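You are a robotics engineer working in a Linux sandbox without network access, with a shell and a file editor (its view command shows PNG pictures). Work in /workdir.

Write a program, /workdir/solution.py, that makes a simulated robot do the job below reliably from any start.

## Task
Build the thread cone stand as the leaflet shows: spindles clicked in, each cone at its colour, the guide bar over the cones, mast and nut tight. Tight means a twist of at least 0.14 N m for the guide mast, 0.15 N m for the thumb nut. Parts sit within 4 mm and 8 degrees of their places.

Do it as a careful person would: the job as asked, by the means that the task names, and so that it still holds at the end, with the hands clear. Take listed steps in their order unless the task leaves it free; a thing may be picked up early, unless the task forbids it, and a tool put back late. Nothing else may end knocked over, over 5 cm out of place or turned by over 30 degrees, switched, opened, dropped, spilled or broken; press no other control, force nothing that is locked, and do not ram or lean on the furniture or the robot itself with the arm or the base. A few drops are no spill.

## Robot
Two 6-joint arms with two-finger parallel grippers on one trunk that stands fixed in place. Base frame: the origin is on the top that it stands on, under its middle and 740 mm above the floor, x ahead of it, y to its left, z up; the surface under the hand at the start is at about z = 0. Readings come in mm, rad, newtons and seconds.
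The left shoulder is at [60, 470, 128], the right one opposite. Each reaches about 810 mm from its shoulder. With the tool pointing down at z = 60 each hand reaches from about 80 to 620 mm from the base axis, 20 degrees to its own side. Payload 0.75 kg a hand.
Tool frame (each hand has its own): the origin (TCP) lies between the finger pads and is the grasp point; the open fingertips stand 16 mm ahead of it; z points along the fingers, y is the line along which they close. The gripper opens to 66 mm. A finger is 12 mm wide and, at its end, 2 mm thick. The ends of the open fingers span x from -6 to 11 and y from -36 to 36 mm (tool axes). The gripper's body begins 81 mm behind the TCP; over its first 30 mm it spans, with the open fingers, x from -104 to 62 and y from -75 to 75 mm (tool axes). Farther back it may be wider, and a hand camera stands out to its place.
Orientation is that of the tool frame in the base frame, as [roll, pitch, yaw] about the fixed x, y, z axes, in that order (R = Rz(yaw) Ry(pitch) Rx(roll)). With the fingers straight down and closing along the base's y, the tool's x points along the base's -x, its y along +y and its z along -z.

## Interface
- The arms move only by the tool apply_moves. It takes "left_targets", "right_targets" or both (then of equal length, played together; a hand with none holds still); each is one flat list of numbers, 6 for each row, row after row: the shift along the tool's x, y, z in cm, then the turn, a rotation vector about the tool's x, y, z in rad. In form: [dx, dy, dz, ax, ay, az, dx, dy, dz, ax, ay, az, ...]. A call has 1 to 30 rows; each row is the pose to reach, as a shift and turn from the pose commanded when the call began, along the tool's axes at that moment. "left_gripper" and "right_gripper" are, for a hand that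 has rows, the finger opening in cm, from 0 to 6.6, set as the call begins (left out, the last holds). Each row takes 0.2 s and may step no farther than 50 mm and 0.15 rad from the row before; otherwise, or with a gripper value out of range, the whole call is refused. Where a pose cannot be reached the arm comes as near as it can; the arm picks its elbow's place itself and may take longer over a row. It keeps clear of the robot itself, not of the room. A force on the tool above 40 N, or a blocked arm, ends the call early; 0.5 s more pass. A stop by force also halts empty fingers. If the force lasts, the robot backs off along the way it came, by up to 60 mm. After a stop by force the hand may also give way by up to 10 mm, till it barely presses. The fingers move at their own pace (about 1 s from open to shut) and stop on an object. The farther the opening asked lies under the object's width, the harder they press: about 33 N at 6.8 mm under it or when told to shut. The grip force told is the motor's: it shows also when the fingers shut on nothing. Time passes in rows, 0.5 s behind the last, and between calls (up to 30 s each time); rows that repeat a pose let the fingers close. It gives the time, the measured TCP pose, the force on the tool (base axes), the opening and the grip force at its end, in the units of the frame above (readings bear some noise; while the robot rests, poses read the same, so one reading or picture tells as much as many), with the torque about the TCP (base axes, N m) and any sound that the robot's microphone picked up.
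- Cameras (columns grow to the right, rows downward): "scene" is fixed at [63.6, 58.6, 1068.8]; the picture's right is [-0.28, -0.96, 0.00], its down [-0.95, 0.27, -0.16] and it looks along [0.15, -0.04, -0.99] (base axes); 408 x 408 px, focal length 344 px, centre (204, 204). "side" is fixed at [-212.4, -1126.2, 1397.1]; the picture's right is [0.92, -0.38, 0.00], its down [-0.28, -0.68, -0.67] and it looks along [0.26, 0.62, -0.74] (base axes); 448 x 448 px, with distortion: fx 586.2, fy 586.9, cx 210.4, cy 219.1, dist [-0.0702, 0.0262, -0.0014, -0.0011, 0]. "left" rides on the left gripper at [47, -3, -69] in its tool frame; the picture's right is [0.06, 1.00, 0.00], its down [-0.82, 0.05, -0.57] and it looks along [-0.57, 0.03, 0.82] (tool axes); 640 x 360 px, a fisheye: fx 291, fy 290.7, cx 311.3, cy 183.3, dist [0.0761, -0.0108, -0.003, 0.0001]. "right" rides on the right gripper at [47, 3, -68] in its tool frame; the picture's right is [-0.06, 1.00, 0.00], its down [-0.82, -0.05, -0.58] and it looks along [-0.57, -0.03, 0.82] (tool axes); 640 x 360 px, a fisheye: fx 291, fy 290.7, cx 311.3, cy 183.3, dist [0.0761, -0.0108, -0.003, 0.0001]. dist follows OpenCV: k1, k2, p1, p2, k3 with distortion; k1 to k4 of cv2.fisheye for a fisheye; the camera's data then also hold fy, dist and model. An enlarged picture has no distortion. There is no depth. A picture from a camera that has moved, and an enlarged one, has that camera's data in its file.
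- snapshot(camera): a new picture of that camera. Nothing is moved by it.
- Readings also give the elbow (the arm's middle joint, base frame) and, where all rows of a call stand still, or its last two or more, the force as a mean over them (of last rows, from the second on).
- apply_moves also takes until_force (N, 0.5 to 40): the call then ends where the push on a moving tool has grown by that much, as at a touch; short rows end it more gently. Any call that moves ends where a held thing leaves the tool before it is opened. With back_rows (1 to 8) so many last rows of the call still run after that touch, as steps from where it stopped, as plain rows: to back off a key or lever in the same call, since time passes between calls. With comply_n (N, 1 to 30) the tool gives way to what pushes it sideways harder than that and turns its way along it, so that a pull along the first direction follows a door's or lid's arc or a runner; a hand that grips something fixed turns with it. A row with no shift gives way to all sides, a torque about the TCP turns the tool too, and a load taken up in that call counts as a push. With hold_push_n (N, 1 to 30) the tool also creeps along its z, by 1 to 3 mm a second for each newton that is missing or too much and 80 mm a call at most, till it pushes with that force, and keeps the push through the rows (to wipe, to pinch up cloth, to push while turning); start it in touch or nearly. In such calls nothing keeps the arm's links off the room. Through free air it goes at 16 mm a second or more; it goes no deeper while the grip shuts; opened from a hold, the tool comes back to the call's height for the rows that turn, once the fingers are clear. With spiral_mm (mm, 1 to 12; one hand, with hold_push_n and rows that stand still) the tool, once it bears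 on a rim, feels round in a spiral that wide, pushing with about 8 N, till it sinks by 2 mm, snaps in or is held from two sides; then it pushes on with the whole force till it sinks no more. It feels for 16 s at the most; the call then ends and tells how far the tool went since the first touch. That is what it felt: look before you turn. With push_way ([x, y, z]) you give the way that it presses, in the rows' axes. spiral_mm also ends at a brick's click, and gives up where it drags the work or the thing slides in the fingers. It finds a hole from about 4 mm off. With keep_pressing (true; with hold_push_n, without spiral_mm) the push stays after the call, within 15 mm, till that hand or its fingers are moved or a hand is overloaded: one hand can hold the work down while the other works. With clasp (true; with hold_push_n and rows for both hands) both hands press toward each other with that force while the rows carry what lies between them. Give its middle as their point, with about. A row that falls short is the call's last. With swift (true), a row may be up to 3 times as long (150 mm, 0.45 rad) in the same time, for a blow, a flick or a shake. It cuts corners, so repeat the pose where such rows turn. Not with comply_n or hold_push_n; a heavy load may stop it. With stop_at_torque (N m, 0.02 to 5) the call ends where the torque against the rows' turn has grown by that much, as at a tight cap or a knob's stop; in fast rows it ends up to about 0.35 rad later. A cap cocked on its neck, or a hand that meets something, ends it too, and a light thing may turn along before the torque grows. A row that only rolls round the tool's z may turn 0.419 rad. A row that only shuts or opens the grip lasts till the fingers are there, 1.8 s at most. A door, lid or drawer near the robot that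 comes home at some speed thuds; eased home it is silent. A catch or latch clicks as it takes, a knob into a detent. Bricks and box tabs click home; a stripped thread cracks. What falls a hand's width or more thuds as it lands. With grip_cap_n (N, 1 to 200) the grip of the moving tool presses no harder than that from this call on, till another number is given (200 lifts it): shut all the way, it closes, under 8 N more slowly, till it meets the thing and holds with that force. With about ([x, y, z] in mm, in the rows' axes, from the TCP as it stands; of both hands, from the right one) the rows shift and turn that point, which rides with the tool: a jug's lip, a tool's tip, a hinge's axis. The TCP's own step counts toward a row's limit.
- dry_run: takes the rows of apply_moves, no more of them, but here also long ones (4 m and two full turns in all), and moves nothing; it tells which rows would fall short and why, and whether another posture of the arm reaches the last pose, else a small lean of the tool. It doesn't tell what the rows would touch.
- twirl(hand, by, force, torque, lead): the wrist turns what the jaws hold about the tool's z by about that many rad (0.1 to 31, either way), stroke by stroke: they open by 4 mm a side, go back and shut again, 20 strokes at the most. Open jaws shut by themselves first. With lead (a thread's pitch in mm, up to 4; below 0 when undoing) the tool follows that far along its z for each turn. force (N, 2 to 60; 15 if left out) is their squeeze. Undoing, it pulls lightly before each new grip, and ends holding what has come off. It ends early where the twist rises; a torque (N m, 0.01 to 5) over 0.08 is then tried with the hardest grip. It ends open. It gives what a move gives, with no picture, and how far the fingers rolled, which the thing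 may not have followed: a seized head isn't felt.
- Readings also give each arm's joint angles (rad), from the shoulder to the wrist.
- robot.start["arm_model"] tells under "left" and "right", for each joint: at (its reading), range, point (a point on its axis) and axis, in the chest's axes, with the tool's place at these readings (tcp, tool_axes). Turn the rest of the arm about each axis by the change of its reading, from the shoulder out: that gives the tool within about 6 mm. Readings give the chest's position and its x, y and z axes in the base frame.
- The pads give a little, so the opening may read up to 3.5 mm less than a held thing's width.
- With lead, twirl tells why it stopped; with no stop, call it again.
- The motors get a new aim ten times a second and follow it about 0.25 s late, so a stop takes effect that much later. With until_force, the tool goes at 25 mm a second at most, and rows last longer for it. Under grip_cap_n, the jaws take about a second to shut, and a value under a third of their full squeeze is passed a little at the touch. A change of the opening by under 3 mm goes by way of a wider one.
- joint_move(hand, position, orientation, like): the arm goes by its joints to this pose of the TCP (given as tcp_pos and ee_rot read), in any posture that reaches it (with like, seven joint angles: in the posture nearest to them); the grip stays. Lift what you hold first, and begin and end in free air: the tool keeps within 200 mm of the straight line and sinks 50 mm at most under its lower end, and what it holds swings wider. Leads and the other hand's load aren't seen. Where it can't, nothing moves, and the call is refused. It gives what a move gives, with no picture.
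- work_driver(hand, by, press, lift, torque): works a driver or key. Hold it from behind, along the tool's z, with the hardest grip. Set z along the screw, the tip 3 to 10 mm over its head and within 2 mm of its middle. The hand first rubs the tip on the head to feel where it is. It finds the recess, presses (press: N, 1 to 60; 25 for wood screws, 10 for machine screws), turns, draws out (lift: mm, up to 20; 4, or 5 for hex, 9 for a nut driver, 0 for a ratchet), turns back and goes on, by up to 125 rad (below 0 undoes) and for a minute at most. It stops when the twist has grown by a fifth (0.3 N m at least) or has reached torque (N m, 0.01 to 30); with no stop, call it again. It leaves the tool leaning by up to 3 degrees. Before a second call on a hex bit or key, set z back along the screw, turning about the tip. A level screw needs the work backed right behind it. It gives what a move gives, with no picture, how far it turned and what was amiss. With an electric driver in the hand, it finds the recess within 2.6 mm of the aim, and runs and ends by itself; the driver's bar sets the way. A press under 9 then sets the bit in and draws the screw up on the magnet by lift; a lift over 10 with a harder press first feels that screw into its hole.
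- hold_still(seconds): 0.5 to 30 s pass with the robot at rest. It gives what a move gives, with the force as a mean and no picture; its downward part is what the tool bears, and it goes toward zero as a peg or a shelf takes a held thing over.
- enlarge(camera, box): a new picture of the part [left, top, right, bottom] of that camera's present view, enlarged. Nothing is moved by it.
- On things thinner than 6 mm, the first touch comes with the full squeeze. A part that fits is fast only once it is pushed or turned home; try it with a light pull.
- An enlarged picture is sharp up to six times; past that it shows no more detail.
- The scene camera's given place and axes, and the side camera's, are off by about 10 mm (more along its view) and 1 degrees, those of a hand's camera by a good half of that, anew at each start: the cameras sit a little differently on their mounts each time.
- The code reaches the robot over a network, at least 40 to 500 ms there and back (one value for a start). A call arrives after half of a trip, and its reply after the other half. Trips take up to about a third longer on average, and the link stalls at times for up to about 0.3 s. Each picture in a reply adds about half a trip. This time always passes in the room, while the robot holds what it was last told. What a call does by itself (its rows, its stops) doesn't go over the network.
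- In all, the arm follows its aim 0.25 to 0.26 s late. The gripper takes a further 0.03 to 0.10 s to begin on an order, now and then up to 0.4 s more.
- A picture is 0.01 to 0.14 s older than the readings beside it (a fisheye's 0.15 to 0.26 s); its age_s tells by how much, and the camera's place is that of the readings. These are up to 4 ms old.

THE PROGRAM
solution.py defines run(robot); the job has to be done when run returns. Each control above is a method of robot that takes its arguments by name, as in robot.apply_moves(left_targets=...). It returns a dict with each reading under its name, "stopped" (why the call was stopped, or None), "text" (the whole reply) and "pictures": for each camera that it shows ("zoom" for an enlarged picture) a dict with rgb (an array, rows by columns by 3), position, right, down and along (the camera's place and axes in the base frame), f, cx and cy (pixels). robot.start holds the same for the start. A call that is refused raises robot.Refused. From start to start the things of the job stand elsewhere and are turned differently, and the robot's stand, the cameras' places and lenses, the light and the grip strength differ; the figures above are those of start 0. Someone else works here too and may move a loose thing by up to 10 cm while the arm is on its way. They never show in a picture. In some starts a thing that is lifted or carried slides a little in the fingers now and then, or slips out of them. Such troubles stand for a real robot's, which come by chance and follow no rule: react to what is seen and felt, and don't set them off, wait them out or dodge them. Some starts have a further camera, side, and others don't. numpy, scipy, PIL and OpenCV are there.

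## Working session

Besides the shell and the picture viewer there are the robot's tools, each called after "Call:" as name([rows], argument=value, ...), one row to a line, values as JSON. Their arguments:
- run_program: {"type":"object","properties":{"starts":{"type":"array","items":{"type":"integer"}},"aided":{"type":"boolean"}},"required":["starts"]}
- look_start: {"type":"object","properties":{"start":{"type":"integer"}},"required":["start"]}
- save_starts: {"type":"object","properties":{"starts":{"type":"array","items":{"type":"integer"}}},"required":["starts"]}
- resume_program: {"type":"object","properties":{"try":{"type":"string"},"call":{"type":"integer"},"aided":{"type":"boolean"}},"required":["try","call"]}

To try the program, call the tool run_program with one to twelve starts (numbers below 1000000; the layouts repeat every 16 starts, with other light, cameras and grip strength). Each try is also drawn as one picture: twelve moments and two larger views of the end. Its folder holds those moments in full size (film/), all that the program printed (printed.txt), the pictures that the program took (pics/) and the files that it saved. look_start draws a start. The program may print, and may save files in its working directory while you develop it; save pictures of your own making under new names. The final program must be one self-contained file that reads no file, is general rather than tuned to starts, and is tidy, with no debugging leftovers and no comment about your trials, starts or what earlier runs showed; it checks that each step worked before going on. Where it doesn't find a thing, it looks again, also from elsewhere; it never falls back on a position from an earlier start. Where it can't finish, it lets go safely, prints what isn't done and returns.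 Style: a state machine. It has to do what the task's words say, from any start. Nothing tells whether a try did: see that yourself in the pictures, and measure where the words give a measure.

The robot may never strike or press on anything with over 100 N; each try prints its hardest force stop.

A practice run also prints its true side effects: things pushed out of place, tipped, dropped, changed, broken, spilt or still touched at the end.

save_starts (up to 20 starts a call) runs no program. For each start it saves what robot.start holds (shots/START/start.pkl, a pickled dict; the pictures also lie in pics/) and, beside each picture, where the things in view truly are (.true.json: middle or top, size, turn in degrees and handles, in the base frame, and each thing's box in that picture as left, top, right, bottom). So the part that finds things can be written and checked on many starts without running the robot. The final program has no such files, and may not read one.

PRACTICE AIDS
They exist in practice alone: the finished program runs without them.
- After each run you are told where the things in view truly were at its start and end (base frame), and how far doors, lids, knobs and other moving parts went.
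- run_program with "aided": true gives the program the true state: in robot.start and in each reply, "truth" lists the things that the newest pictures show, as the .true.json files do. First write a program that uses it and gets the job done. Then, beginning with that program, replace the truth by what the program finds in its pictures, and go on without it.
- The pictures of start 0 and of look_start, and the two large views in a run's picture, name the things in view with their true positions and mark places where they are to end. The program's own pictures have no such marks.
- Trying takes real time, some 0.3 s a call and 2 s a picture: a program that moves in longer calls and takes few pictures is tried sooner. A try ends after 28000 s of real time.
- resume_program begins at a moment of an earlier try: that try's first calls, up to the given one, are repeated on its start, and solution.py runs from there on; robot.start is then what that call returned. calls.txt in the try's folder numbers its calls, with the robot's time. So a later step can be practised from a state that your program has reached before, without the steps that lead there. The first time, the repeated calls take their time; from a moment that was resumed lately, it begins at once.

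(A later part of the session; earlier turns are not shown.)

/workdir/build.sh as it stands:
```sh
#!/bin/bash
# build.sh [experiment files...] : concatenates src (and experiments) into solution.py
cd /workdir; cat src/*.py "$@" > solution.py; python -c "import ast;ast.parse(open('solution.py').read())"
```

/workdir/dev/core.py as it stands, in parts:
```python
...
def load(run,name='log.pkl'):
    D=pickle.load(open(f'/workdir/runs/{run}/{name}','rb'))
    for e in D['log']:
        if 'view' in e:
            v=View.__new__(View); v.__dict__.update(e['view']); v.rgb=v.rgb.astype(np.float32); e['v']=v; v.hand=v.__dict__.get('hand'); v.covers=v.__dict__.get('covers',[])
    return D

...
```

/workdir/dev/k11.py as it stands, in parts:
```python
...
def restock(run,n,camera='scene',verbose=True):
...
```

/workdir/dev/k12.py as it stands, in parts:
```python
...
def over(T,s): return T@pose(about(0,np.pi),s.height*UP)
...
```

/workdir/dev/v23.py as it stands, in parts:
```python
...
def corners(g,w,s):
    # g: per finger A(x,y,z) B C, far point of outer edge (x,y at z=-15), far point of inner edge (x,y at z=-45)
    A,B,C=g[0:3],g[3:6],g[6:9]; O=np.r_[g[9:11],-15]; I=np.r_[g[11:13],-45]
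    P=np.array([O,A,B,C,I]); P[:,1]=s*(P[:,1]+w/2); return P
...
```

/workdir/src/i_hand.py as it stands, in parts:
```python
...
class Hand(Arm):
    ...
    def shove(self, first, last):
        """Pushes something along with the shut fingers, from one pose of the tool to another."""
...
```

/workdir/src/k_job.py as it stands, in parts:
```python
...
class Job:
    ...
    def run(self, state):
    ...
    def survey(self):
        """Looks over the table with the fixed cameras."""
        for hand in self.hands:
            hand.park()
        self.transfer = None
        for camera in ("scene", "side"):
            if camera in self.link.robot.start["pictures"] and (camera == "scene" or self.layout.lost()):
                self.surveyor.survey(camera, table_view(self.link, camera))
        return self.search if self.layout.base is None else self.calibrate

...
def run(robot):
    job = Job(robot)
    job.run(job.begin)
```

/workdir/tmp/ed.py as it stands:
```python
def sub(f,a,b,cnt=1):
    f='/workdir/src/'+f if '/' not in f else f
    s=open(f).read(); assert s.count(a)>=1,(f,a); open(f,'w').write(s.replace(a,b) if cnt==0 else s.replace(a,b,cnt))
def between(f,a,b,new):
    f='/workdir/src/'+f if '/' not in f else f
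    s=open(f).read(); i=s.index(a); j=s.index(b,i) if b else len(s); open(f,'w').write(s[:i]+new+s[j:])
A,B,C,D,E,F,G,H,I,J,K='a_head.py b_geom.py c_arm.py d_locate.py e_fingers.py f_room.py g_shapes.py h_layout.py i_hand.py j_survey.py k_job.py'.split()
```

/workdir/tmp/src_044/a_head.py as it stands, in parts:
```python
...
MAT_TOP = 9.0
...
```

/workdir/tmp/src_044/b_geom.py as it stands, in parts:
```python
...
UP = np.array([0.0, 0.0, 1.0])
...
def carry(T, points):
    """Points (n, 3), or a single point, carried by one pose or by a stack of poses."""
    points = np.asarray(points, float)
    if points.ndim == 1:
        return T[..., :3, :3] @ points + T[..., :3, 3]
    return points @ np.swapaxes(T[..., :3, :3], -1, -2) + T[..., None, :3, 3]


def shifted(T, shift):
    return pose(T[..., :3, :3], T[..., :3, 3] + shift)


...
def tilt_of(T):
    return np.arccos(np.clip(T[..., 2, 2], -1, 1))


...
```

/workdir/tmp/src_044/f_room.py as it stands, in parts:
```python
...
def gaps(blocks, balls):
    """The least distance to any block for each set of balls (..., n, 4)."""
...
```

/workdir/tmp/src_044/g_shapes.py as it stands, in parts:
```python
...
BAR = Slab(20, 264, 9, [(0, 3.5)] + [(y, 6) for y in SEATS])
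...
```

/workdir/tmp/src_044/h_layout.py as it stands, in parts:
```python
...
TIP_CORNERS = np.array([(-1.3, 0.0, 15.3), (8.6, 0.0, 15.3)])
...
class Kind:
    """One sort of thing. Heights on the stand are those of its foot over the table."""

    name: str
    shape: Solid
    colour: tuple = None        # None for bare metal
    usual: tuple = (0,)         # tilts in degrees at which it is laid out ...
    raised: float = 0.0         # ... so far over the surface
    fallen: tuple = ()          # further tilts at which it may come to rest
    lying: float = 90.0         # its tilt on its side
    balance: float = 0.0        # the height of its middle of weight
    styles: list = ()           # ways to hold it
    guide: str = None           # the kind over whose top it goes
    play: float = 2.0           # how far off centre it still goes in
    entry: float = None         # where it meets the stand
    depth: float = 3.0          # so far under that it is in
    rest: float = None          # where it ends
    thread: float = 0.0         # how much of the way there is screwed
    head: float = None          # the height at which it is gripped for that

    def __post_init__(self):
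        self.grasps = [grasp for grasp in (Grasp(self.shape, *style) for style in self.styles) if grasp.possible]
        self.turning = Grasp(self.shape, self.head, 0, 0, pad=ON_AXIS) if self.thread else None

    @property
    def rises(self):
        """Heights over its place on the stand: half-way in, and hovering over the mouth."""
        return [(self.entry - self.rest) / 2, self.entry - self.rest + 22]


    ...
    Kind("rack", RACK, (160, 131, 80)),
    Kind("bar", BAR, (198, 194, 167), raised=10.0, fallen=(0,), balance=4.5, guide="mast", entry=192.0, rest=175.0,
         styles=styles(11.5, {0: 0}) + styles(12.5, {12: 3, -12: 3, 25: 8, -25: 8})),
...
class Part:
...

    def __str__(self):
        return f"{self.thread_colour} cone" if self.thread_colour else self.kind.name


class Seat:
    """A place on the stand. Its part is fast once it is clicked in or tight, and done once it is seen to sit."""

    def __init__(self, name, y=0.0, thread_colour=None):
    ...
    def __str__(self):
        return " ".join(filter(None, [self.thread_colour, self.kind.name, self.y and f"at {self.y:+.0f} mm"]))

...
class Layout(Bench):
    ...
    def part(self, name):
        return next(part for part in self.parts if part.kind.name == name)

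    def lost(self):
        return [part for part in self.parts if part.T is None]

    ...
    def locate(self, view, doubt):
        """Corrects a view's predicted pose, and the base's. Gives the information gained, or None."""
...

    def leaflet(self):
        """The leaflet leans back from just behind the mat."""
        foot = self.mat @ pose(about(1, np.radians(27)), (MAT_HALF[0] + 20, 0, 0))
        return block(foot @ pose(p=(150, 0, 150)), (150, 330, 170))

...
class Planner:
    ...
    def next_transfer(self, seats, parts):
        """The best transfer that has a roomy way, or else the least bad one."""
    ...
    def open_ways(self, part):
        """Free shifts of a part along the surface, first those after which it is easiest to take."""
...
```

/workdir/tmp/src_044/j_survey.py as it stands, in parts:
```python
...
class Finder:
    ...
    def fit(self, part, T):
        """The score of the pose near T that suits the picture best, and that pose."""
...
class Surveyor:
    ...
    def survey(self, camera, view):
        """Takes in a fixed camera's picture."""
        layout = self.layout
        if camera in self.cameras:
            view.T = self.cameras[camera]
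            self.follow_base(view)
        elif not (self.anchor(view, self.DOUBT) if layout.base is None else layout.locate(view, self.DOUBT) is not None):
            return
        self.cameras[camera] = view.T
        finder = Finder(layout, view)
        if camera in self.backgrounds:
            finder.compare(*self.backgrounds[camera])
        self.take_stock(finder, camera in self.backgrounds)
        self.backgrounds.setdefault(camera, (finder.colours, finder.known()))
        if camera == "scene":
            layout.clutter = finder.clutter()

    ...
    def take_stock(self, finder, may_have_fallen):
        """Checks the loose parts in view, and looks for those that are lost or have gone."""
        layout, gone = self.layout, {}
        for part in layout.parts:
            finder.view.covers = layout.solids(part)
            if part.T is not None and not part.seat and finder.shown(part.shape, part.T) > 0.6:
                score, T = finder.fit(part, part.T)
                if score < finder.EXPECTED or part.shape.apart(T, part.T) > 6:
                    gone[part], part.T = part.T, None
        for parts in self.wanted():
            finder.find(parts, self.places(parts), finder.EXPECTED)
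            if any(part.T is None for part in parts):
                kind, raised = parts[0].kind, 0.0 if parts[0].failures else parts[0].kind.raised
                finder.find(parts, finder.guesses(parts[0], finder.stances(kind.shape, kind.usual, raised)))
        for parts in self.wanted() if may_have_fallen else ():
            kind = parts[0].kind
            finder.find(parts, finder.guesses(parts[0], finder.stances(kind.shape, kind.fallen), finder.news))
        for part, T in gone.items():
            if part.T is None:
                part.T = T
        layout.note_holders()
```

View /workdir/tmp/a.png

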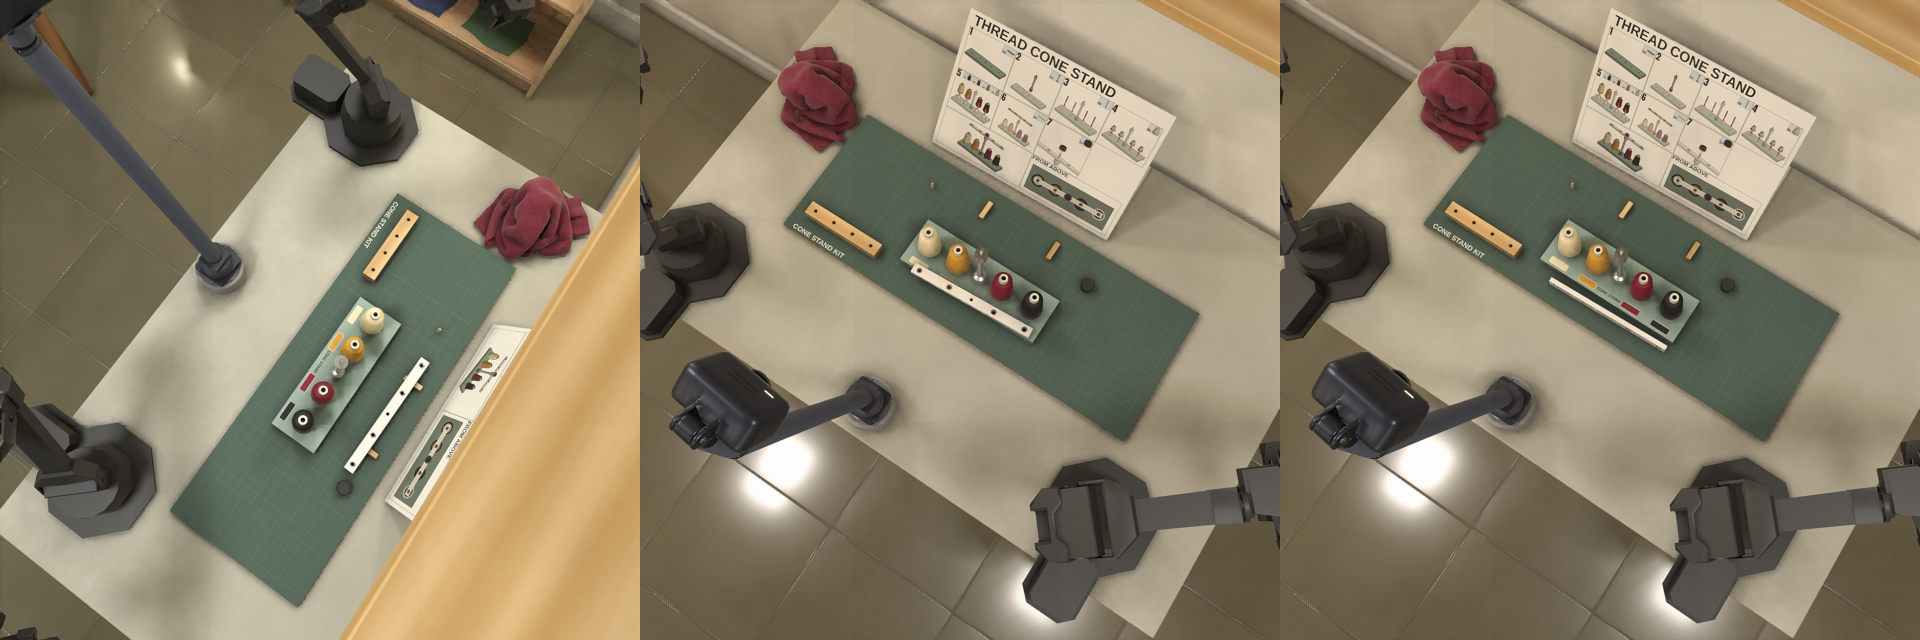

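```bash
cd /workdir; cat dev/k11.py; cat dev/ck.py; sed -n 1,30p src/g_shapes.py; grep -n "def shove" -A34 src/h_layout.py | cut -d- -f2-; sed -n 191,204p src/h_layout.py; awk '/DROPPED bar/{f=1} f' runs/055_start128/notes.txt | grep "  look" | head -6
```

```text
from ck import *
import time
def table(run,n):
    d=glob.glob(f'/workdir/runs/{run}*')[0]
    v=View.__new__(View); v.__dict__.update(pickle.load(open(f'{d}/table_{n}.pkl','rb'))); v.rgb=cv2.imread(f'{d}/table_{n}.jpg')[:,:,::-1].astype(np.float32); v.cache={}; v.covers=[]
    return v
def restock(run,n,camera='scene',verbose=True):
    j=before(run,n-1); v=table(run,n); L=j.layout; F=Finder(L,v)
    if camera: F.compare(*j.surveyor.backgrounds[camera])
    fit=Finder.fit; lost=L.lost(); tries=[]
    def ffit(part,T):
        r=fit(F,part,T)
        if part.T is None: tries.append((r[0],str(part),r[1][:3,3].round().tolist(),round(np.degrees(tilt_of(r[1])))))
        return r
    F.fit=ffit; t=time.time(); j.surveyor.take_stock(F,True)
    print(run,n,'%.1fs'%(time.time()-t),[(str(p),None if p.T is None else (carry(p.T,p.shape.middle).round().tolist(),round(np.degrees(tilt_of(p.T))))) for p in lost])
    if verbose:
        for t in sorted(tries,reverse=True)[:4]: print('     %.2f'%t[0],*t[1:])
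    return j,F
if __name__=='__main__':
    j,F=restock('032_start82',354)
    u=F.view.project(np.array([[144,-127,18.]]))[0].astype(int); s=np.s_[u[1]-50:u[1]+50,u[0]-50:u[0]+50]
    col=np.clip(2-colour_misfit(F.colours,KINDS['adapter'].colour),0,1)
    ims=[bgr(F.view.rgb[s])]+[bgr(np.dstack([x[s]*255]*3)) for x in (F.odd,F.news,col)]
    j,F=restock('032_start78',194)
    u=F.view.project(np.array([[294,-188,65.]]))[0].astype(int); s=np.s_[u[1]-50:u[1]+50,u[0]-50:u[0]+50]
    ims+=[bgr(F.view.rgb[s])]+[bgr(np.dstack([x[s]*255]*3)) for x in (F.odd,F.news)]
    montage(ims,7,size=(180,180))
from core import *
import os
class FakeRobot:
    Refused=Exception
def ck(run,n):
    d=glob.glob(f'/workdir/runs/{run}*')[0]
    with open(f'{d}/ck_{n}.pkl','rb') as f:
        n,state,readings=pickle.load(f); G=globals()
        class U(pickle.Unpickler):
            def persistent_load(s,k):
                return tuple(x.astype(np.float32) for x in pickle.load(open(d+f'/bg_{k[4:]}.pkl','rb'))) if k.startswith('@bg:') else FakeRobot() if k=='@robot' else None if k=='@none' else readings if k=='@readings' else Bench().pictures if k=='@pictures' else KINDS[k[6:]] if k.startswith('@kind:') else G[k]
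        return U(f).load()
def cks(run): return sorted(int(f.split('_')[-1][:-4]) for f in glob.glob(f'/workdir/runs/{run}*/ck_*.pkl'))
def before(run,n): return ck(run,max(k for k in cks(run) if k<=n))
_ck=ck
def ck(run,n):
    job=_ck(run,n)
    for s in job.layout.seats: s.__dict__.setdefault('poor_grasps',[]); s.__dict__.setdefault('twist',0.0)
    return job


# ---------------------------------------------------------------- shapes, and fitting them to pictures

class Solid:
    """A shape that stands on its origin. It looks the same after each of its turns about z."""

    def __init__(self, radius, height, turns):
        self.radius, self.height = radius, height
        self.middle, self.reach = UP * height / 2, np.hypot(radius, height / 2)
        self.turns = pose(about(2, turns))

    def resting(self, x, y, level, azimuth=0.0, tilt=0.0):
        """Its pose on a level surface with its middle over x, y and its top tilted toward the azimuth."""
        R = about(2, azimuth) @ about(1, tilt)
        return pose(R, np.r_[np.array([x, y]) - (R @ self.middle)[:2], level - (self.corners @ R[2]).min()])

    def overturned(self, T):
        return T @ pose(about(0, np.pi), self.height * UP)

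    def wobble(self, T, doubt, most=0.12):
        """Likely nudges of the solid where it rests, if its place is known to about doubt (mm)."""
        hinges = [T[:3, k] * min(0.6 * doubt / lever, most) for k, lever in self.levers.items()]
        return freedom(T, carry(T, self.middle), np.diag([doubt, doubt, min(doubt, 2.0)]), hinges)

    def apart(self, A, B):
        """How far the solid's ends lie apart in two poses."""
        return length(carry(A, self.ends) - carry(B, self.ends)).max(-1)


420:    def shove(self, part):
        """The hand and the tool's first and last pose for pushing a part out into the open, and the part's shift."""
        layout, middle = self.layout, carry(part.T, part.shape.middle)
        balls, level = placed(part.T, part.shape.balls()), layout.level(middle)
        turns = np.arange(8) * np.pi / 4
        tools = pose(np.array([about(2, side) @ about(1, lean) @ about(2, yaw - side) @ DOWN
                               for lean, side, yaw in grid((0.2, 0.55, 0.9), turns, turns)]))
        corners = carry(tools, TIP_CORNERS)
        tools = shifted(tools, np.c_[middle[:2] - corners[..., :2].mean(1),
                                     level + min(0.7 * (middle[2] - level), 7) - corners[..., 2].min(1)])
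        for way, distance in self.open_ways(part):
            in_line = np.abs((middle - balls[:, :3]) @ np.cross(UP, way)) < balls[:, 3] + 12
            behind = ((middle - balls[:, :3]) @ way + balls[:, 3])[in_line].max()
            for gap in (6, 14):
                runs = np.stack([shifted(tools, shift * way) for shift in np.linspace(-gap, distance - 3, 5) - behind], 1)
                runs = np.concatenate([backed(runs[:, :1], BACK_OFF), runs], 1)
                costs = np.array([Mover(hand, layout.blocks(part), 0).rate(runs)
                                  + Mover(hand, layout.blocks(), 0).rate(runs[:, :2]) for hand in self.hands])
                if np.isfinite(costs.min()):
                    h, k = np.unravel_index(costs.argmin(), costs.shape)
                    return self.hands[h], runs[k, [1, -1]], distance * way
        raise Trouble(f"no hand gets at the {part}")
    def locate(self, view, doubt):
        """Corrects a view's predicted pose, and the base's. Gives the information gained, or None."""
        predicted, off = view.T, np.sqrt(np.diag(doubt)[:3].max())
        if off > 12:
            view.T = self.base @ inverse(self.search_base(view, self.base, 100, span(0.14, 0.02))[1]) @ view.T
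        if off > 1.5 and self.fit_marks(view, np.r_[[15.0] * 3, [0.07] * 3]):
            doubt = np.diag(np.r_[[5.0] * 3, [0.03] * 3] ** 2)
        information, base, on_base, on_mat = self.fit_edges(view, doubt, 0.7)
        if on_base + on_mat < 25:
            view.T = predicted
            return None
        self.move_base(base)
        return information

[544]   look (40, 701) [-0.2 -0.5 -0.1] [ 0. -0. -0.] sd 1.5 base [327.3 -42.7] 1.21
[551]   look (4, 220) [10.5 -8.1 -2.4] [ 0.4 -0.1  0.5] sd 15.0 base [327.2 -42.8] 1.20
[554]   look (0, 34) [-0.3 -0.2  0.2] [-0. -0. -0.] sd 0.5 base [327.2 -42.8] 1.20
[558]   look (3, 37) [-0.3  0.   0. ] [ 0.1 -0.   0. ] sd 0.5 base [327.4 -42.8] 1.26
[575]   look (40, 700) [-0.1 -0.1 -0. ] [ 0. -0. -0.] sd 1.5 base [327.3 -42.7] 1.20
[578]   look (0, 57) [-0.3 -0.3 -0.1] [ 0. -0.  0.] sd 0.5 base [327.3 -42.7] 1.20
```

```bash
cd /workdir; grep -h -E "  look .* sd (1[2-9]|[2-9][0-9])\.[0-9] " runs/0{30,31,32,33,40,41,55}_*/notes.txt | sed -E 's/.*look \(([0-9]+), ([0-9]+)\).* sd ([0-9.]+) .*/\3 \1 \2/' | awk '{k=($1=="15.0")?"fixed":"hand"; a[k]=a[k]" "$2} END{for(k in a) print k, a[k]}' | python3 -c "
import sys,collections
for l in sys.stdin:
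    w=l.split(); v=sorted(map(int,w[1:])); print(w[0],len(v),v[:40],v[-1])"; grep -E "  look \([0-9]{1,2}, [0-9]+\).* sd 15.0 " runs/0{30,31,32,33,40,41,55}_*/notes.txt | grep -v -E ":\[[0-9]{1,2}\] " | cut -c1-110; cat dev/core.py | head -20; grep -n "def open_ways" -A16 src/h_layout.py | cut -d- -f2-;  grep -n "def next_transfer" -A42 src/h_layout.py | cut -d- -f2-
```

```text
fixed 140 [0, 2, 4, 8, 45, 48, 52, 52, 53, 53, 54, 54, 55, 57, 57, 58, 58, 58, 58, 58, 59, 59, 59, 59, 59, 59, 60, 60, 60, 60, 60, 60, 60, 60, 61, 61, 61, 61, 61, 61] 78
runs/033_start85/notes.txt:[665]   look (8, 24) [-18.1  20.1 -28.7] [ 0.1 -0.7 -0.7] sd 15.0 base [313.6 -44.9
runs/055_start128/notes.txt:[551]   look (4, 220) [10.5 -8.1 -2.4] [ 0.4 -0.1  0.5] sd 15.0 base [327.2 -42.8]
runs/055_start129/notes.txt:[606]   look (2, 51) [  3.9  22.1 -42.9] [-2.  -1.2 -0.8] sd 15.0 base [268.4 -46.
runs/055_start133/notes.txt:[726]   look (0, 26) [-22.2  27.5   3. ] [-0.9 -0.7 -1.2] sd 15.0 base [316.1 -34.
import glob,pickle,sys
for _f in sorted(glob.glob(__import__('os').environ.get('SRC','/workdir/src')+'/*.py')): exec(compile(open(_f).read(),_f,'exec'))
np.set_printoptions(linewidth=200,precision=2,suppress=True)
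def bgr(v): return np.ascontiguousarray(np.clip(v.rgb if hasattr(v,'rgb') else v,0,255).astype(np.uint8)[:,:,::-1])
def montage(ims,n,name='/workdir/tmp/a.png',size=None):
    if size: ims=[cv2.resize(i,size,interpolation=cv2.INTER_AREA if i.shape[1]>size[0] else cv2.INTER_CUBIC) for i in ims]
    H=max(i.shape[0] for i in ims);W=max(i.shape[1] for i in ims)
    ims=[cv2.copyMakeBorder(i,0,H-i.shape[0],0,W-i.shape[1],cv2.BORDER_CONSTANT) for i in ims]
    ims+=[np.zeros_like(ims[0])]*(-len(ims)%n)
    cv2.imwrite(name,np.vstack([np.hstack(ims[i:i+n]) for i in range(0,len(ims),n)]))
def dots(im,uv,col=(0,0,255),r=1):
    for u in np.reshape(uv,(-1,2)):
        if np.abs(u).max()<5000: cv2.circle(im,(int(round(u[0]*4)),int(round(u[1]*4))),r*4,col,-1,cv2.LINE_AA,2)
def load(run,name='log.pkl'):
    D=pickle.load(open(f'/workdir/runs/{run}/{name}','rb'))
    for e in D['log']:
        if 'view' in e:
            v=View.__new__(View); v.__dict__.update(e['view']); v.rgb=v.rgb.astype(np.float32); e['v']=v; v.hand=v.__dict__.get('hand'); v.covers=v.__dict__.get('covers',[])
    return D

403:    def open_ways(self, part):
        """Free shifts of a part along the surface, first those after which it is easiest to take."""
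        layout, middle = self.layout, carry(part.T, part.shape.middle)
        blocks, balls, options = layout.blocks(part)[2:], placed(part.T, part.shape.balls()), []
        places = self.at_seat(part, next(seat for seat in layout.seats if seat.takes(part) and not seat.part))
        for way in ring(12):
            for distance in (40, 80, 130):
                room = gaps(blocks, balls + np.outer(np.arange(0, distance + 1, 10), np.r_[way, 0])[:, None])
                step = layout.level(middle + distance * way) - layout.level(middle)
                if (room.min() < min(room[0], 3) - 1 or step > 0
                        or layout.off_mat(middle + distance * way) > max(layout.off_mat(middle), 40)):
                    break
                picks = self.at_rest(part, shifted(part.T, distance * way + step * UP))
                cost = min(self.best(part, picks, places)[0], self.best(part, picks, 50)[0], 250 - room[-1] - 0.4 * distance)
                options.append((cost + 0.1 * distance, way, distance))
        return [option[1:] for option in sorted(options, key=lambda option: option[0])]

371:    def next_transfer(self, seats, parts):
        """The best transfer that has a roomy way, or else the least bad one."""
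        for _ in range(4):
            transfer = self.cheapest(seats, parts)
            if not transfer or not transfer.seat or self.passable(transfer):
                break
            transfer.condemn()
        return transfer

    def cheapest(self, seats, parts):
        """The best transfer toward one of the seats, if need be by way of a resting pose; None if there is none."""
        pairs = [(seat, part) for seat in seats for part in parts if seat.takes(part)]
        places = {seat: self.at_seat(part, seat) for seat, part in dict(pairs).items()}
        for part in parts:
            if part.kind.name == "spindle" and tilt_of(part.T) > 1:
                part.T = self.easier_end(part, np.min(list(places.values()), 0))
        picks = {part: self.at_rest(part, part.T) for part in parts}
        options = []
        for seat, part in pairs:
            cost, transfer = self.best(part, picks[part], places[seat], seat)
            options.append((cost + 8 * seats.index(seat) + 10 * part.failures, transfer))
        cost, transfer = min(options, key=lambda option: option[0])
        if cost < 75:
            return transfer
        pairs.sort(key=lambda pair: np.min([costs for costs, _ in picks[pair[1]]]) + 10 * pair[1].failures)
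        for upright, between, enough in ((True, True, 100), (True, False, 120), (False, False, 140), (False, True, 140)):
            for seat, part in pairs[:4]:
                if min(cost for cost, _ in options) > enough:
                    options += self.relays(part, picks[part], places[seat], upright, between)
        cost, transfer = min(options, key=lambda option: option[0])
        return transfer if np.isfinite(cost) else None

    def open_ways(self, part):
        """Free shifts of a part along the surface, first those after which it is easiest to take."""
        layout, middle = self.layout, carry(part.T, part.shape.middle)
        blocks, balls, options = layout.blocks(part)[2:], placed(part.T, part.shape.balls()), []
        places = self.at_seat(part, next(seat for seat in layout.seats if seat.takes(part) and not seat.part))
        for way in ring(12):
            for distance in (40, 80, 130):
                room = gaps(blocks, balls + np.outer(np.arange(0, distance + 1, 10), np.r_[way, 0])[:, None])
                step = layout.level(middle + distance * way) - layout.level(middle)
                if (room.min() < min(room[0], 3) - 1 or step > 0
                        or layout.off_mat(middle + distance * way) > max(layout.off_mat(middle), 40)):
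```

```bash
cd /workdir/tmp; cat > e10.py <<'EOF'
from ed import *
sub(H,'''    def locate(self, view, doubt):
''','''    def locate(self, view, doubt, least_on_base=0):
''')
sub(H,'''        if on_base + on_mat < 25:
''','''        if on_base + on_mat < 25 or on_base < least_on_base:
''')
sub(J,'''layout.locate(view, self.DOUBT) is not None):''','''layout.locate(view, self.DOUBT, 25) is not None):''')
sub(J,'''        self.take_stock(finder, camera in self.backgrounds)
''','''        if camera == "scene" or layout.lost():
            self.take_stock(finder, camera in self.backgrounds)
''')
sub(K,'''        """Looks over the table with the fixed cameras."""
''','''        """Looks over the table with the fixed cameras; each is located while the base is still bare."""
''')
sub(K,'''            if camera in self.link.robot.start["pictures"] and (camera == "scene" or self.layout.lost()):
''','''            needed = camera == "scene" or camera not in self.surveyor.cameras or self.layout.lost()
            if needed and camera in self.link.robot.start["pictures"]:
''')
sub(H,'''    def leaflet(self):
''','''    def over_rests(self, points):
        """Whether the bar's rests lie under the points; till they are known, they may lie anywhere."""
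        rests = self.holders.get("bar")
        return True if rests is None else gaps([rests], np.c_[points + MAT_TOP * UP, np.ones(len(points))][:, None]) < 0

    def leaflet(self):
''')
sub(J,'''                kind, raised = parts[0].kind, 0.0 if parts[0].failures else parts[0].kind.raised
''','''                kind = parts[0].kind
                raised = kind.raised * layout.over_rests(finder.spots)
''')
sub(H,'''raised=10.0, fallen=(0,), balance''','''raised=10.0, fallen=(0, 90), balance''')
sub(H,'''    raised: float = 0.0         # ... so far over the surface
''','''    raised: float = 0.0         # ... on rests that are so high
''')
EOF
python3 e10.py; cd ../dev; cat > k30.py <<'EOF'
from k11 import *
j,F=restock('055_start128',544)
j,F=restock('055_start129',[int(f.split('_')[-1][:-4]) for f in sorted(glob.glob('/workdir/runs/055_start129/table_*.pkl')) if int(f.split('_')[-1][:-4])>550][0])
j,F=restock('055_start133',566)
j,F=restock('055_start133',593); p=j.layout.part('bar'); print(carry(p.T,p.shape.middle),np.degrees(tilt_of(p.T)))
for T in (p.T,): print('fit',F.fit(p,T)[0])
EOF
OMP_NUM_THREADS=1 timeout 500 python3 k30.py; awk 'length>130' ../src/*.py; grep -n "def resting_poses" -A26 ../src/h_layout.py | cut -d- -f2-
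```

```text
055_start128 544 12.4s [('bar', ([453.0, -51.0, 26.0], 0))]
     0.46 bar [453.0, -51.0, 21.0] 0
     0.46 bar [453.0, -51.0, 21.0] 0
     0.28 bar [288.0, -57.0, 25.0] 0
     0.26 bar [287.0, -31.0, 25.0] 0
055_start129 599 16.4s [('bar', None)]
     0.44 bar [344.0, -48.0, 20.0] 90
     0.44 bar [352.0, -47.0, 11.0] 0
     0.44 bar [352.0, -47.0, 11.0] 0
     0.43 bar [352.0, -47.0, 11.0] 0
055_start133 566 11.5s [('bar', ([270.0, -45.0, 30.0], 0))]
     0.53 bar [270.0, -45.0, 26.0] 0
     0.53 bar [270.0, -45.0, 26.0] 0
     0.52 bar [270.0, -45.0, 26.0] 0
     0.33 bar [-59.0, -252.0, -0.0] 0
055_start133 593 17.0s []
     0.49 bar [241.0, -54.0, 19.0] 90
     0.45 bar [250.0, -53.0, 19.0] 90
     0.36 bar [238.0, -62.0, 18.0] 90
     0.34 bar [-59.0, -258.0, 0.0] 0
[245.61 -53.63  19.15] 90.07770301714461
fit 0.642724562408634
321:    def resting_poses(self, part, upright, hands):
        """Free spots on the mat for setting the part down, those in easy reach of the hands first."""
        layout = self.layout
        spots = carry(layout.mat, grid(span(120, 15), span(360, 20), [0.0]))
        blocks = layout.blocks(part)[2:]
        extent = part.shape.radius if upright else part.shape.reach
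        room = gaps(blocks, np.c_[spots[:, :2], np.full((len(spots), 2), (20.0, 0.0))][:, None]) - extent
        room = np.minimum(room, 8 - extent - layout.off_mat(spots))
        reach = np.max([np.abs(length(spots[:, :2] - hand.linkage.shoulder[:2]) - 340) for hand in hands], 0)
        chosen = []
        for i in np.argsort(reach - 2 * np.minimum(room, 30)):
            if room[i] > 12 and len(chosen) < 7 and all(length(spots[i] - other) > 50 for other in chosen):
                chosen.append(spots[i])
        if upright:
            return [part.shape.resting(x, y, MAT_TOP) for x, y, _ in chosen if part.kind.name != "spindle"]
        return [part.shape.resting(x, y, MAT_TOP, azimuth, np.radians(part.kind.lying)) for x, y, _ in chosen[:3]
                for azimuth in np.arange(4) * np.pi / 2]

    def refuge(self, hand):
        """A resting pose at which the hand can leave what it holds, or None."""
        part = hand.part
        for upright in (True, False):
            for T in self.resting_poses(part, upright, [hand]):
                if np.isfinite(hand.tools_for(T, [30, 60])[1].min()):
                    return T
        return None
```

```bash
cd /workdir/dev; cat > k31.py <<'EOF'
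from k11 import *
j,F=restock('055_start133',593,verbose=False); L=j.layout; p=L.part('bar')
t=time.time(); tr=j.planner.next_transfer([L.seats[-2]],[p]); print(tr and (tr.hand.side,tr.seat,tr.grasp.height,tr.grasp.lean),time.time()-t)
print([(w.round(2).tolist(),d) for w,d in j.planner.open_ways(p)][:8])
t=time.time(); h,run,shift=j.planner.shove(p); print(h.side,shift,[carry(T,TIP_CORNERS) for T in run],run[0][:3,:3],time.time()-t)
print(L.base[:3,3])
EOF
OMP_NUM_THREADS=1 timeout 500 python3 k31.py
```

```text
055_start133 593 16.7s []
None 0.05181002616882324
[([-0.5, -0.87, 0.0], 130), ([-0.5, 0.87, 0.0], 130), ([-0.87, 0.5, 0.0], 80), ([-1.0, 0.0, 0.0], 80), ([-0.87, -0.5, 0.0], 80), ([-0.5, -0.87, 0.0], 80), ([-1.0, 0.0, 0.0], 40), ([-0.87, -0.5, 0.0], 40)]
left [  -0. -130.    0.] [array([[249.11,  93.37,  16.  ],
       [242.11,  86.37,  16.  ]]), array([[249.11, -39.63,  16.  ],
       [242.11, -46.63,  16.  ]])] [[-0.71 -0.69  0.14]
 [-0.71  0.69 -0.14]
 [ 0.   -0.2  -0.98]] 17.54797077178955
[316.31 -34.37   0.  ]
```

```bash
cd /workdir/tmp; cat > e11.py <<'EOF'
from ed import *
sub(H,'''    def __str__(self):
        return f"{self.thread_colour} cone" if self.thread_colour else self.kind.name
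''','''    def __str__(self):
        return f"{self.thread_colour} cone" if self.thread_colour else self.kind.name

    @property
    def on_edge(self):
        return self.shape is BAR and tilt_of(self.T) > 1
''')
sub(H,'''                options.append((cost + 0.1 * distance, way, distance))
''','''                if part.on_edge:
                    cost += 0.4 * distance + 200 * abs(way @ part.T[:3, 1])
                options.append((cost + 0.1 * distance, way, distance))
''')
sub(H,'''        """The hand and the tool's first and last pose for pushing a part out into the open, and the part's shift."""
''','''        """The hand and the tool's first and last pose for pushing a part out into the open, and the part's shift.
        A bar on its edge is pushed high up, so that it tips over."""
''')
sub(H,'''        tools = shifted(tools, np.c_[middle[:2] - corners[..., :2].mean(1),
                                     level + min(0.7 * (middle[2] - level), 7) - corners[..., 2].min(1)])
''','''        height = level + (14 if part.on_edge else min(0.7 * (middle[2] - level), 7))
        tools = shifted(tools, np.c_[middle[:2] - corners[..., :2].mean(1), height - corners[..., 2].min(1)])
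''')
EOF
python3 e11.py; cd ../dev; OMP_NUM_THREADS=1 timeout 500 python3 k31.py; cd ..; ./build.sh; cat > dev/yr2.py <<'EOF'

# practice only: resume at whichever checkpoint has the start's time
_run=run
def run(robot):
    global RESUME,UNTIL
    for c in CANDIDATES:
        with open('/workdir/runs/'+c,'rb') as f: n,state,readings=pickle.load(f)
        if abs(readings['time_s']-robot.start['time_s'])<3: RESUME=c
    assert RESUME; robot.start.setdefault('pictures',{}).setdefault('scene',None); robot.start['pictures'].setdefault('side',None)
    UNTIL=lambda job,name: job.layout.seats[-2].done or job.troubles>9
    _run(robot)
CANDIDATES=['055_start128/ck_532.pkl','055_start133/ck_580.pkl']
EOF
```

```text
055_start133 593 17.1s []
None 0.04936861991882324
[([-1.0, 0.0, 0.0], 80), ([-1.0, 0.0, 0.0], 40), ([-0.87, -0.5, 0.0], 80), ([-0.87, 0.5, 0.0], 80), ([-0.87, -0.5, 0.0], 40), ([-0.87, 0.5, 0.0], 40), ([-0.5, -0.87, 0.0], 130), ([-0.5, -0.87, 0.0], 80)]
right [-80.   0.   0.] [array([[269.32, -53.63,  28.17],
       [260.88, -53.63,  23.  ]]), array([[178.32, -53.63,  28.17],
       [169.88, -53.63,  23.  ]])] [[-0.85  0.    0.52]
 [-0.    1.   -0.  ]
 [-0.52 -0.   -0.85]] 1.5769200325012207
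[316.31 -34.37   0.  ]
```

```bash
cd /workdir; ./build.sh dev/dj.py dev/yr2.py
```

```text
(no output)
```

Call:
resume_program(try="055_start128", call=532)

```text
start 128: the program ran to its end; ended at 1113 s after 88 calls; force stops 0; side effects: none; picture: runs/056_start128/film.png
truly, at the start (base frame, mm): cone adapter middle [305.0, 151.0, 26.0], turned 113.0 degrees; cone adapter middle [479.0, 200.0, 26.0], turned 55.0 degrees; cone adapter middle [194.0, 151.0, 23.0], turned -73.0 degrees; cone adapter middle [480.0, 276.0, 26.0], turned -177.0 degrees; overlocker cone middle [204.0, -475.0, 41.0], turned -105.0 degrees; overlocker cone middle [368.0, -411.0, 50.0], turned -38.0 degrees; overlocker cone middle [229.0, -263.0, 50.0], turned 46.0 degrees; overlocker cone middle [342.0, -282.0, 50.0], turned -151.0 degrees; thread guide bar middle [455.0, -50.0, 24.0], turned -90.0 degrees; steel spindle middle [260.0, 312.0, 53.0], turned -90.0 degrees; steel spindle middle [260.0, 267.0, 53.0], turned -90.0 degrees; steel spindle middle [260.0, 222.0, 53.0], turned -90.0 degrees; steel spindle middle [260.0, 177.0, 53.0], turned -90.0 degrees; guide mast middle [440.0, 150.0, 93.0], turned -90.0 degrees; thumb nut middle [454.0, -215.0, 17.0], turned 178.0 degrees; cone stand base middle [320.0, -40.0, 23.0], turned -90.0 degrees
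truly, at the end (base frame, mm): cone adapter middle [320.0, -158.0, 42.0], turned -117.0 degrees; cone adapter middle [321.0, 78.0, 42.0], turned 96.0 degrees; cone adapter middle [320.0, 10.0, 42.0], turned 19.0 degrees; cone adapter middle [320.0, -91.0, 42.0], turned 111.0 degrees; overlocker cone middle [320.0, 79.0, 74.0], turned 166.0 degrees; overlocker cone middle [320.0, 10.0, 74.0], turned 29.0 degrees; overlocker cone middle [320.0, -92.0, 74.0], turned 77.0 degrees; overlocker cone middle [320.0, -157.0, 74.0], turned -131.0 degrees; thread guide bar middle [446.0, -51.0, 24.0], turned -92.0 degrees; steel spindle middle [320.0, 78.0, 53.0], turned -100.0 degrees; steel spindle middle [320.0, -90.0, 53.0], turned 70.0 degrees; steel spindle middle [320.0, 10.0, 53.0], turned 131.0 degrees; steel spindle middle [320.0, -158.0, 53.0], turned 21.0 degrees; guide mast middle [320.0, -40.0, 109.0], turned -108.0 degrees; thumb nut middle [454.0, -215.0, 17.0], turned 178.0 degrees; red top middle [476.0, 468.0, 32.0], its own corners (two of the hem, then the upper outer ends) [[480.0, 389.0, 1.0], [472.0, 461.0, 1.0], [574.0, 517.0, 1.0], [399.0, 413.0, 1.0]], the middle of its top edge [498.0, 552.0, 5.0], 21% lying open
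survey: the right arm did not get there
survey: operands could not be broadcast together with shapes (1314,1314,3) (1287,1287,3) 
survey: operands could not be broadcast together with shapes (1314,1314,3) (1287,1287,3) 
survey: operands could not be broadcast together with shapes (1314,1314,3) (1287,1287,3) 
survey: operands could not be broadcast together with shapes (1314,1314,3) (1287,1287,3) 
survey: operands could not be broadcast together with shapes (1314,1314,3) (1287,1287,3) 
survey: operands could not be broadcast together with shapes (1314,1314,3) (1287,1287,3) 
survey: operands could not be broadcast together with shapes (1314,1314,3) (1287,1287,3) 
survey: operands could not be broadcast together with shapes (1314,1314,3) (1287,1287,3) 
calls 668 real 83 done 13 troubles 10
```

Call:
resume_program(try="055_start133", call=580)

```text
start 133: the program ran to its end; ended at 1237 s after 113 calls; force stops 0; side effects: none; picture: runs/057_start133/film.png
truly, at the start (base frame, mm): cone adapter middle [325.0, 208.0, 26.0], turned 48.0 degrees; cone adapter middle [303.0, 374.0, 22.0], turned 148.0 degrees; cone adapter middle [305.0, 274.0, 26.0], turned 42.0 degrees; cone adapter middle [150.0, 61.0, 17.0], turned 22.0 degrees; overlocker cone middle [247.0, -411.0, 50.0], turned -177.0 degrees; overlocker cone middle [316.0, -497.0, 20.0], turned 179.0 degrees; overlocker cone middle [124.0, -294.0, 41.0], turned -29.0 degrees; overlocker cone middle [357.0, -313.0, 50.0], turned -119.0 degrees; thread guide bar middle [455.0, -50.0, 24.0], turned -90.0 degrees; steel spindle middle [260.0, 312.0, 53.0], turned -90.0 degrees; steel spindle middle [260.0, 267.0, 53.0], turned -90.0 degrees; steel spindle middle [260.0, 222.0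, 53.0], turned -90.0 degrees; steel spindle middle [260.0, 177.0, 53.0], turned -90.0 degrees; guide mast middle [440.0, 150.0, 93.0], turned -90.0 degrees; thumb nut middle [430.0, -225.0, 17.0], turned -90.0 degrees; cone stand base middle [320.0, -40.0, 23.0], turned -90.0 degrees
truly, at the end (base frame, mm): cone adapter middle [321.0, 9.0, 42.0], turned 178.0 degrees; cone adapter middle [321.0, -91.0, 42.0], turned 55.0 degrees; cone adapter middle [320.0, 77.0, 42.0], turned 141.0 degrees; cone adapter middle [320.0, -159.0, 42.0], turned -8.0 degrees; overlocker cone middle [320.0, 76.0, 74.0], turned 12.0 degrees; overlocker cone middle [321.0, 9.0, 74.0], turned -112.0 degrees; overlocker cone middle [321.0, -91.0, 74.0], turned -38.0 degrees; overlocker cone middle [321.0, -158.0, 74.0], turned -99.0 degrees; thread guide bar middle [320.0, -42.0, 180.0], turned 90.0 degrees; steel spindle middle [320.0, 77.0, 53.0], turned -109.0 degrees; steel spindle middle [320.0, -91.0, 53.0], turned 69.0 degrees; steel spindle middle [320.0, 9.0, 53.0], turned 141.0 degrees; steel spindle middle [320.0, -159.0, 53.0], turned 1.0 degrees; guide mast middle [320.0, -41.0, 109.0], turned -111.0 degrees; thumb nut middle [430.0, -225.0, 17.0], turned -90.0 degrees; cone stand base middle [320.0, -41.0, 23.0], turned -90.0 degrees
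calls 693 real 266 done 14 troubles 1
```

```bash
cd /workdir; ./build.sh; for r in runs/056_start128 runs/057_start133; do echo == $r; grep -v -E "  look|try (rack|nut)" $r/notes.txt | cut -c1-150 | head -45; done
```

```text
== runs/056_start128
[580] SURVEY t=1058 real 0 
[581]   DRY right hand would fall short: row 14, 15, 16, 17, 18, 19, 20, 21, 22, 23, 24, 25, 26, 27, 28, 29, 30 (row 14: joint 6 at its end (1 is at t
[583] TROUBLE the right arm did not get there
[583] RECOVER t=1061 real 4 
[584] SURVEY t=1063 real 5 
[596] ERROR Traceback (most recent call last):
  File "solution.py", line 2901, in g
    try: return f(self)
                ~^^^^^^
  File "solution.py", line 2578, in survey
    self.surveyor.survey(camera, table_view(self.link, camera))
    ~~~~~~~~~~~~~~~~~~~~^^^^^^^^^^^^^^^^^^^^^^^^^^^^^^^^^^^^^^^
  File "solution.py", line 2487, in survey
    finder.compare(*self.backgrounds[camera])
    ~~~~~~~~~~~~~~^^^^^^^^^^^^^^^^^^^^^^^^^^^
  File "solution.py", line 2317, in compare
    change = self.colours - colours
             ~~~~~~~~~~~~~^~~~~~~~~
ValueError: operands could not be broadcast together with shapes (1314,1314,3) (1287,1287,3) 

[596] RECOVER t=1070 real 18 
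[597] SURVEY t=1077 real 20 
[607] ERROR Traceback (most recent call last):
  File "solution.py", line 2901, in g
    try: return f(self)
                ~^^^^^^
  File "solution.py", line 2578, in survey
    self.surveyor.survey(camera, table_view(self.link, camera))
    ~~~~~~~~~~~~~~~~~~~~^^^^^^^^^^^^^^^^^^^^^^^^^^^^^^^^^^^^^^^
  File "solution.py", line 2487, in survey
    finder.compare(*self.backgrounds[camera])
    ~~~~~~~~~~~~~~^^^^^^^^^^^^^^^^^^^^^^^^^^^
  File "solution.py", line 2317, in compare
    change = self.colours - colours
             ~~~~~~~~~~~~~^~~~~~~~~
ValueError: operands could not be broadcast together with shapes (1314,1314,3) (1287,1287,3) 

[607] RECOVER t=1077 real 29 
[608] SURVEY t=1084 real 31 
[618] ERROR Traceback (most recent call last):
  File "solution.py", line 2901, in g
    try: return f(self)
                ~^^^^^^
  File "solution.py", line 2578, in survey
    self.surveyor.survey(camera, table_view(self.link, camera))
== runs/057_start133
[580] SURVEY t=1058 real 0 
[593]     try bar 0.33 [-59. -84.  -0.] 0
[593]     try bar 0.34 [ -59.2 -256.5   -0.1] 0
[593]     try bar 0.49 [241.1 -53.7  19.2] 90
[593]     try bar 0.45 [249.8 -53.1  18.8] 90
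[593]     try bar 0.35 [237.3 -61.5  19.4] 90
[593]     try bar 0.33 [503.5  23.8  10.1] 90
[593]   stock 17s lost | bar:[241.1 -53.7 19.2],90
[600] CALIBRATE t=1067 real 45 
[600] CHOOSE t=1067 real 45 
[600] FREE_UP t=1067 real 45 
[604]   fit BAR 0.77 moved [-1.3  7.8  4.2] [-0.6  0.1  0.6] at [-76.2 -11.9  23.3] [57.3  1.2]
[611]   settle  gl-53.5,1.0,41.3 
[617] SURVEY t=1117 real 77 
[630]     try bar 0.55 [230.5 -54.3  11.8] 0
[630]     try bar 0.55 [230.5 -54.3  11.8] 0
[630]     try bar 0.55 [230.5 -54.3  11.7] 0
[630]     try bar 0.33 [-59.  -85.4   0.3] 0
[630]     try bar 0.33 [ -59.2 -251.6   -0.1] 0
[630]   stock 13s lost | bar:[230.5 -54.3 11.8],0
[637] CALIBRATE t=1125 real 120 
[637] CHOOSE t=1125 real 120 
[637] FREE_UP t=1125 real 121 
[642]   fit BAR 0.65 moved [-0.6  1.3 -1.4] [-0.  -0.2  0. ] at [-86.3 -18.9  10.4] [-0.1 -0. ]
[647]   settle  gl-63.3,14.8,26.7 
[650] SURVEY t=1168 real 154 
[662]     try bar 0.52 [218.  -65.6  11.8] 0
[662]     try bar 0.52 [217.9 -65.6  11.9] 0
[662]     try bar 0.33 [-59.  -86.9  -0.1] 0
[662]     try bar 0.33 [ -59.2 -256.4    0. ] 0
[662]   stock 14s lost | bar:[217.9 -65.6 11.9],0
[669] CALIBRATE t=1176 real 197 
[669] CHOOSE t=1176 real 197 
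[669] PICK t=1176 real 198 right bar -> bar h=12.5 lean=-12
[673]   fit BAR 0.50 moved [-0.5 -0.2 -0.9] [-0.4 -0.1  0.1] at [-98.6 -31.9  11. ] [-0.1  0.4]
[675]   settle  gl-98.2,-28.8,28.6 
[676]   shut 19.2 33.0
[678]   fit BAR 0.62 moved [-0.4  0.9 -1.5] [ 0.2 -0.2 -0.1] at [-98.6 -29.8  40.1] [-0.5 -0.1]
[678] PLACE t=1212 real 223 
[682]   fit BAR 0.69 moved [-0.   0.  -0.1] [-0.1 -0.   0. ] at [-16.7  -9.7 212.5] [0.2 0.2]
[683]   fit MAST 0.72 moved [0. 0. 0.] [ 0.2  0.1 -0. ] at [ 0.  0. 25.] [ 0.1 -0.2]
[687]   feed True gl0.4,-0.5,196.1 st-0.0,-1.2,196.0 si0.6,-0.6,187.3(F0) 
[689]   lower  si0.6,-0.6,187.3(F0) gl0.1,-0.8,175.9 si0.3,-0.7,175.4(F4) 
[689] LET_GO t=1233 real 258 
[691] INSPECT t=1236 real 263 
```

```bash
cd /workdir; sed -i "s#^CANDIDATES=.*#CANDIDATES=['055_start128/ck_532.pkl']#" dev/yr2.py; ./build.sh dev/dj.py dev/yr2.py
```

```text
(no output)
```

Call:
resume_program(try="055_start128", call=532)

```text
start 128: the program ran to its end; ended at 1131 s after 50 calls; force stops 0; side effects: none; picture: runs/058_start128/film.png
truly, at the start (base frame, mm): cone adapter middle [305.0, 151.0, 26.0], turned 113.0 degrees; cone adapter middle [479.0, 200.0, 26.0], turned 55.0 degrees; cone adapter middle [194.0, 151.0, 23.0], turned -73.0 degrees; cone adapter middle [480.0, 276.0, 26.0], turned -177.0 degrees; overlocker cone middle [204.0, -475.0, 41.0], turned -105.0 degrees; overlocker cone middle [368.0, -411.0, 50.0], turned -38.0 degrees; overlocker cone middle [229.0, -263.0, 50.0], turned 46.0 degrees; overlocker cone middle [342.0, -282.0, 50.0], turned -151.0 degrees; thread guide bar middle [455.0, -50.0, 24.0], turned -90.0 degrees; steel spindle middle [260.0, 312.0, 53.0], turned -90.0 degrees; steel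 spindle middle [260.0, 267.0, 53.0], turned -90.0 degrees; steel spindle middle [260.0, 222.0, 53.0], turned -90.0 degrees; steel spindle middle [260.0, 177.0, 53.0], turned -90.0 degrees; guide mast middle [440.0, 150.0, 93.0], turned -90.0 degrees; thumb nut middle [454.0, -215.0, 17.0], turned 178.0 degrees; cone stand base middle [320.0, -40.0, 23.0], turned -90.0 degrees
truly, at the end (base frame, mm): cone adapter middle [320.0, -158.0, 42.0], turned -117.0 degrees; cone adapter middle [320.0, 10.0, 42.0], turned 19.0 degrees; overlocker cone middle [320.0, 79.0, 74.0], turned 166.0 degrees; overlocker cone middle [320.0, 10.0, 74.0], turned 29.0 degrees; overlocker cone middle [320.0, -92.0, 74.0], turned 77.0 degrees; overlocker cone middle [320.0, -157.0, 74.0], turned -131.0 degrees; thread guide bar middle [320.0, -40.0, 180.0], turned -89.0 degrees; guide mast middle [320.0, -40.0, 109.0], turned -108.0 degrees; thumb nut middle [454.0, -215.0, 17.0], turned 178.0 degrees; cone stand base middle [320.0, -40.0, 23.0], turned -90.0 degrees; cone stand kit board middle [355.0, -40.0, 15.0], turned -90.0 degrees; cone stand leaflet middle [627.0, 21.0, 133.0], turned -89.0 degrees; red top middle [476.0, 468.0, 32.0], its own corners (two of the hem, then the upper outer ends) [[480.0, 389.0, 1.0], [472.0, 461.0, 1.0], [574.0, 517.0, 1.0], [399.0, 413.0, 1.0]], the middle of its top edge [498.0, 552.0, 5.0], 21% lying open
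calls 582 real 138 done 14 troubles 2
```

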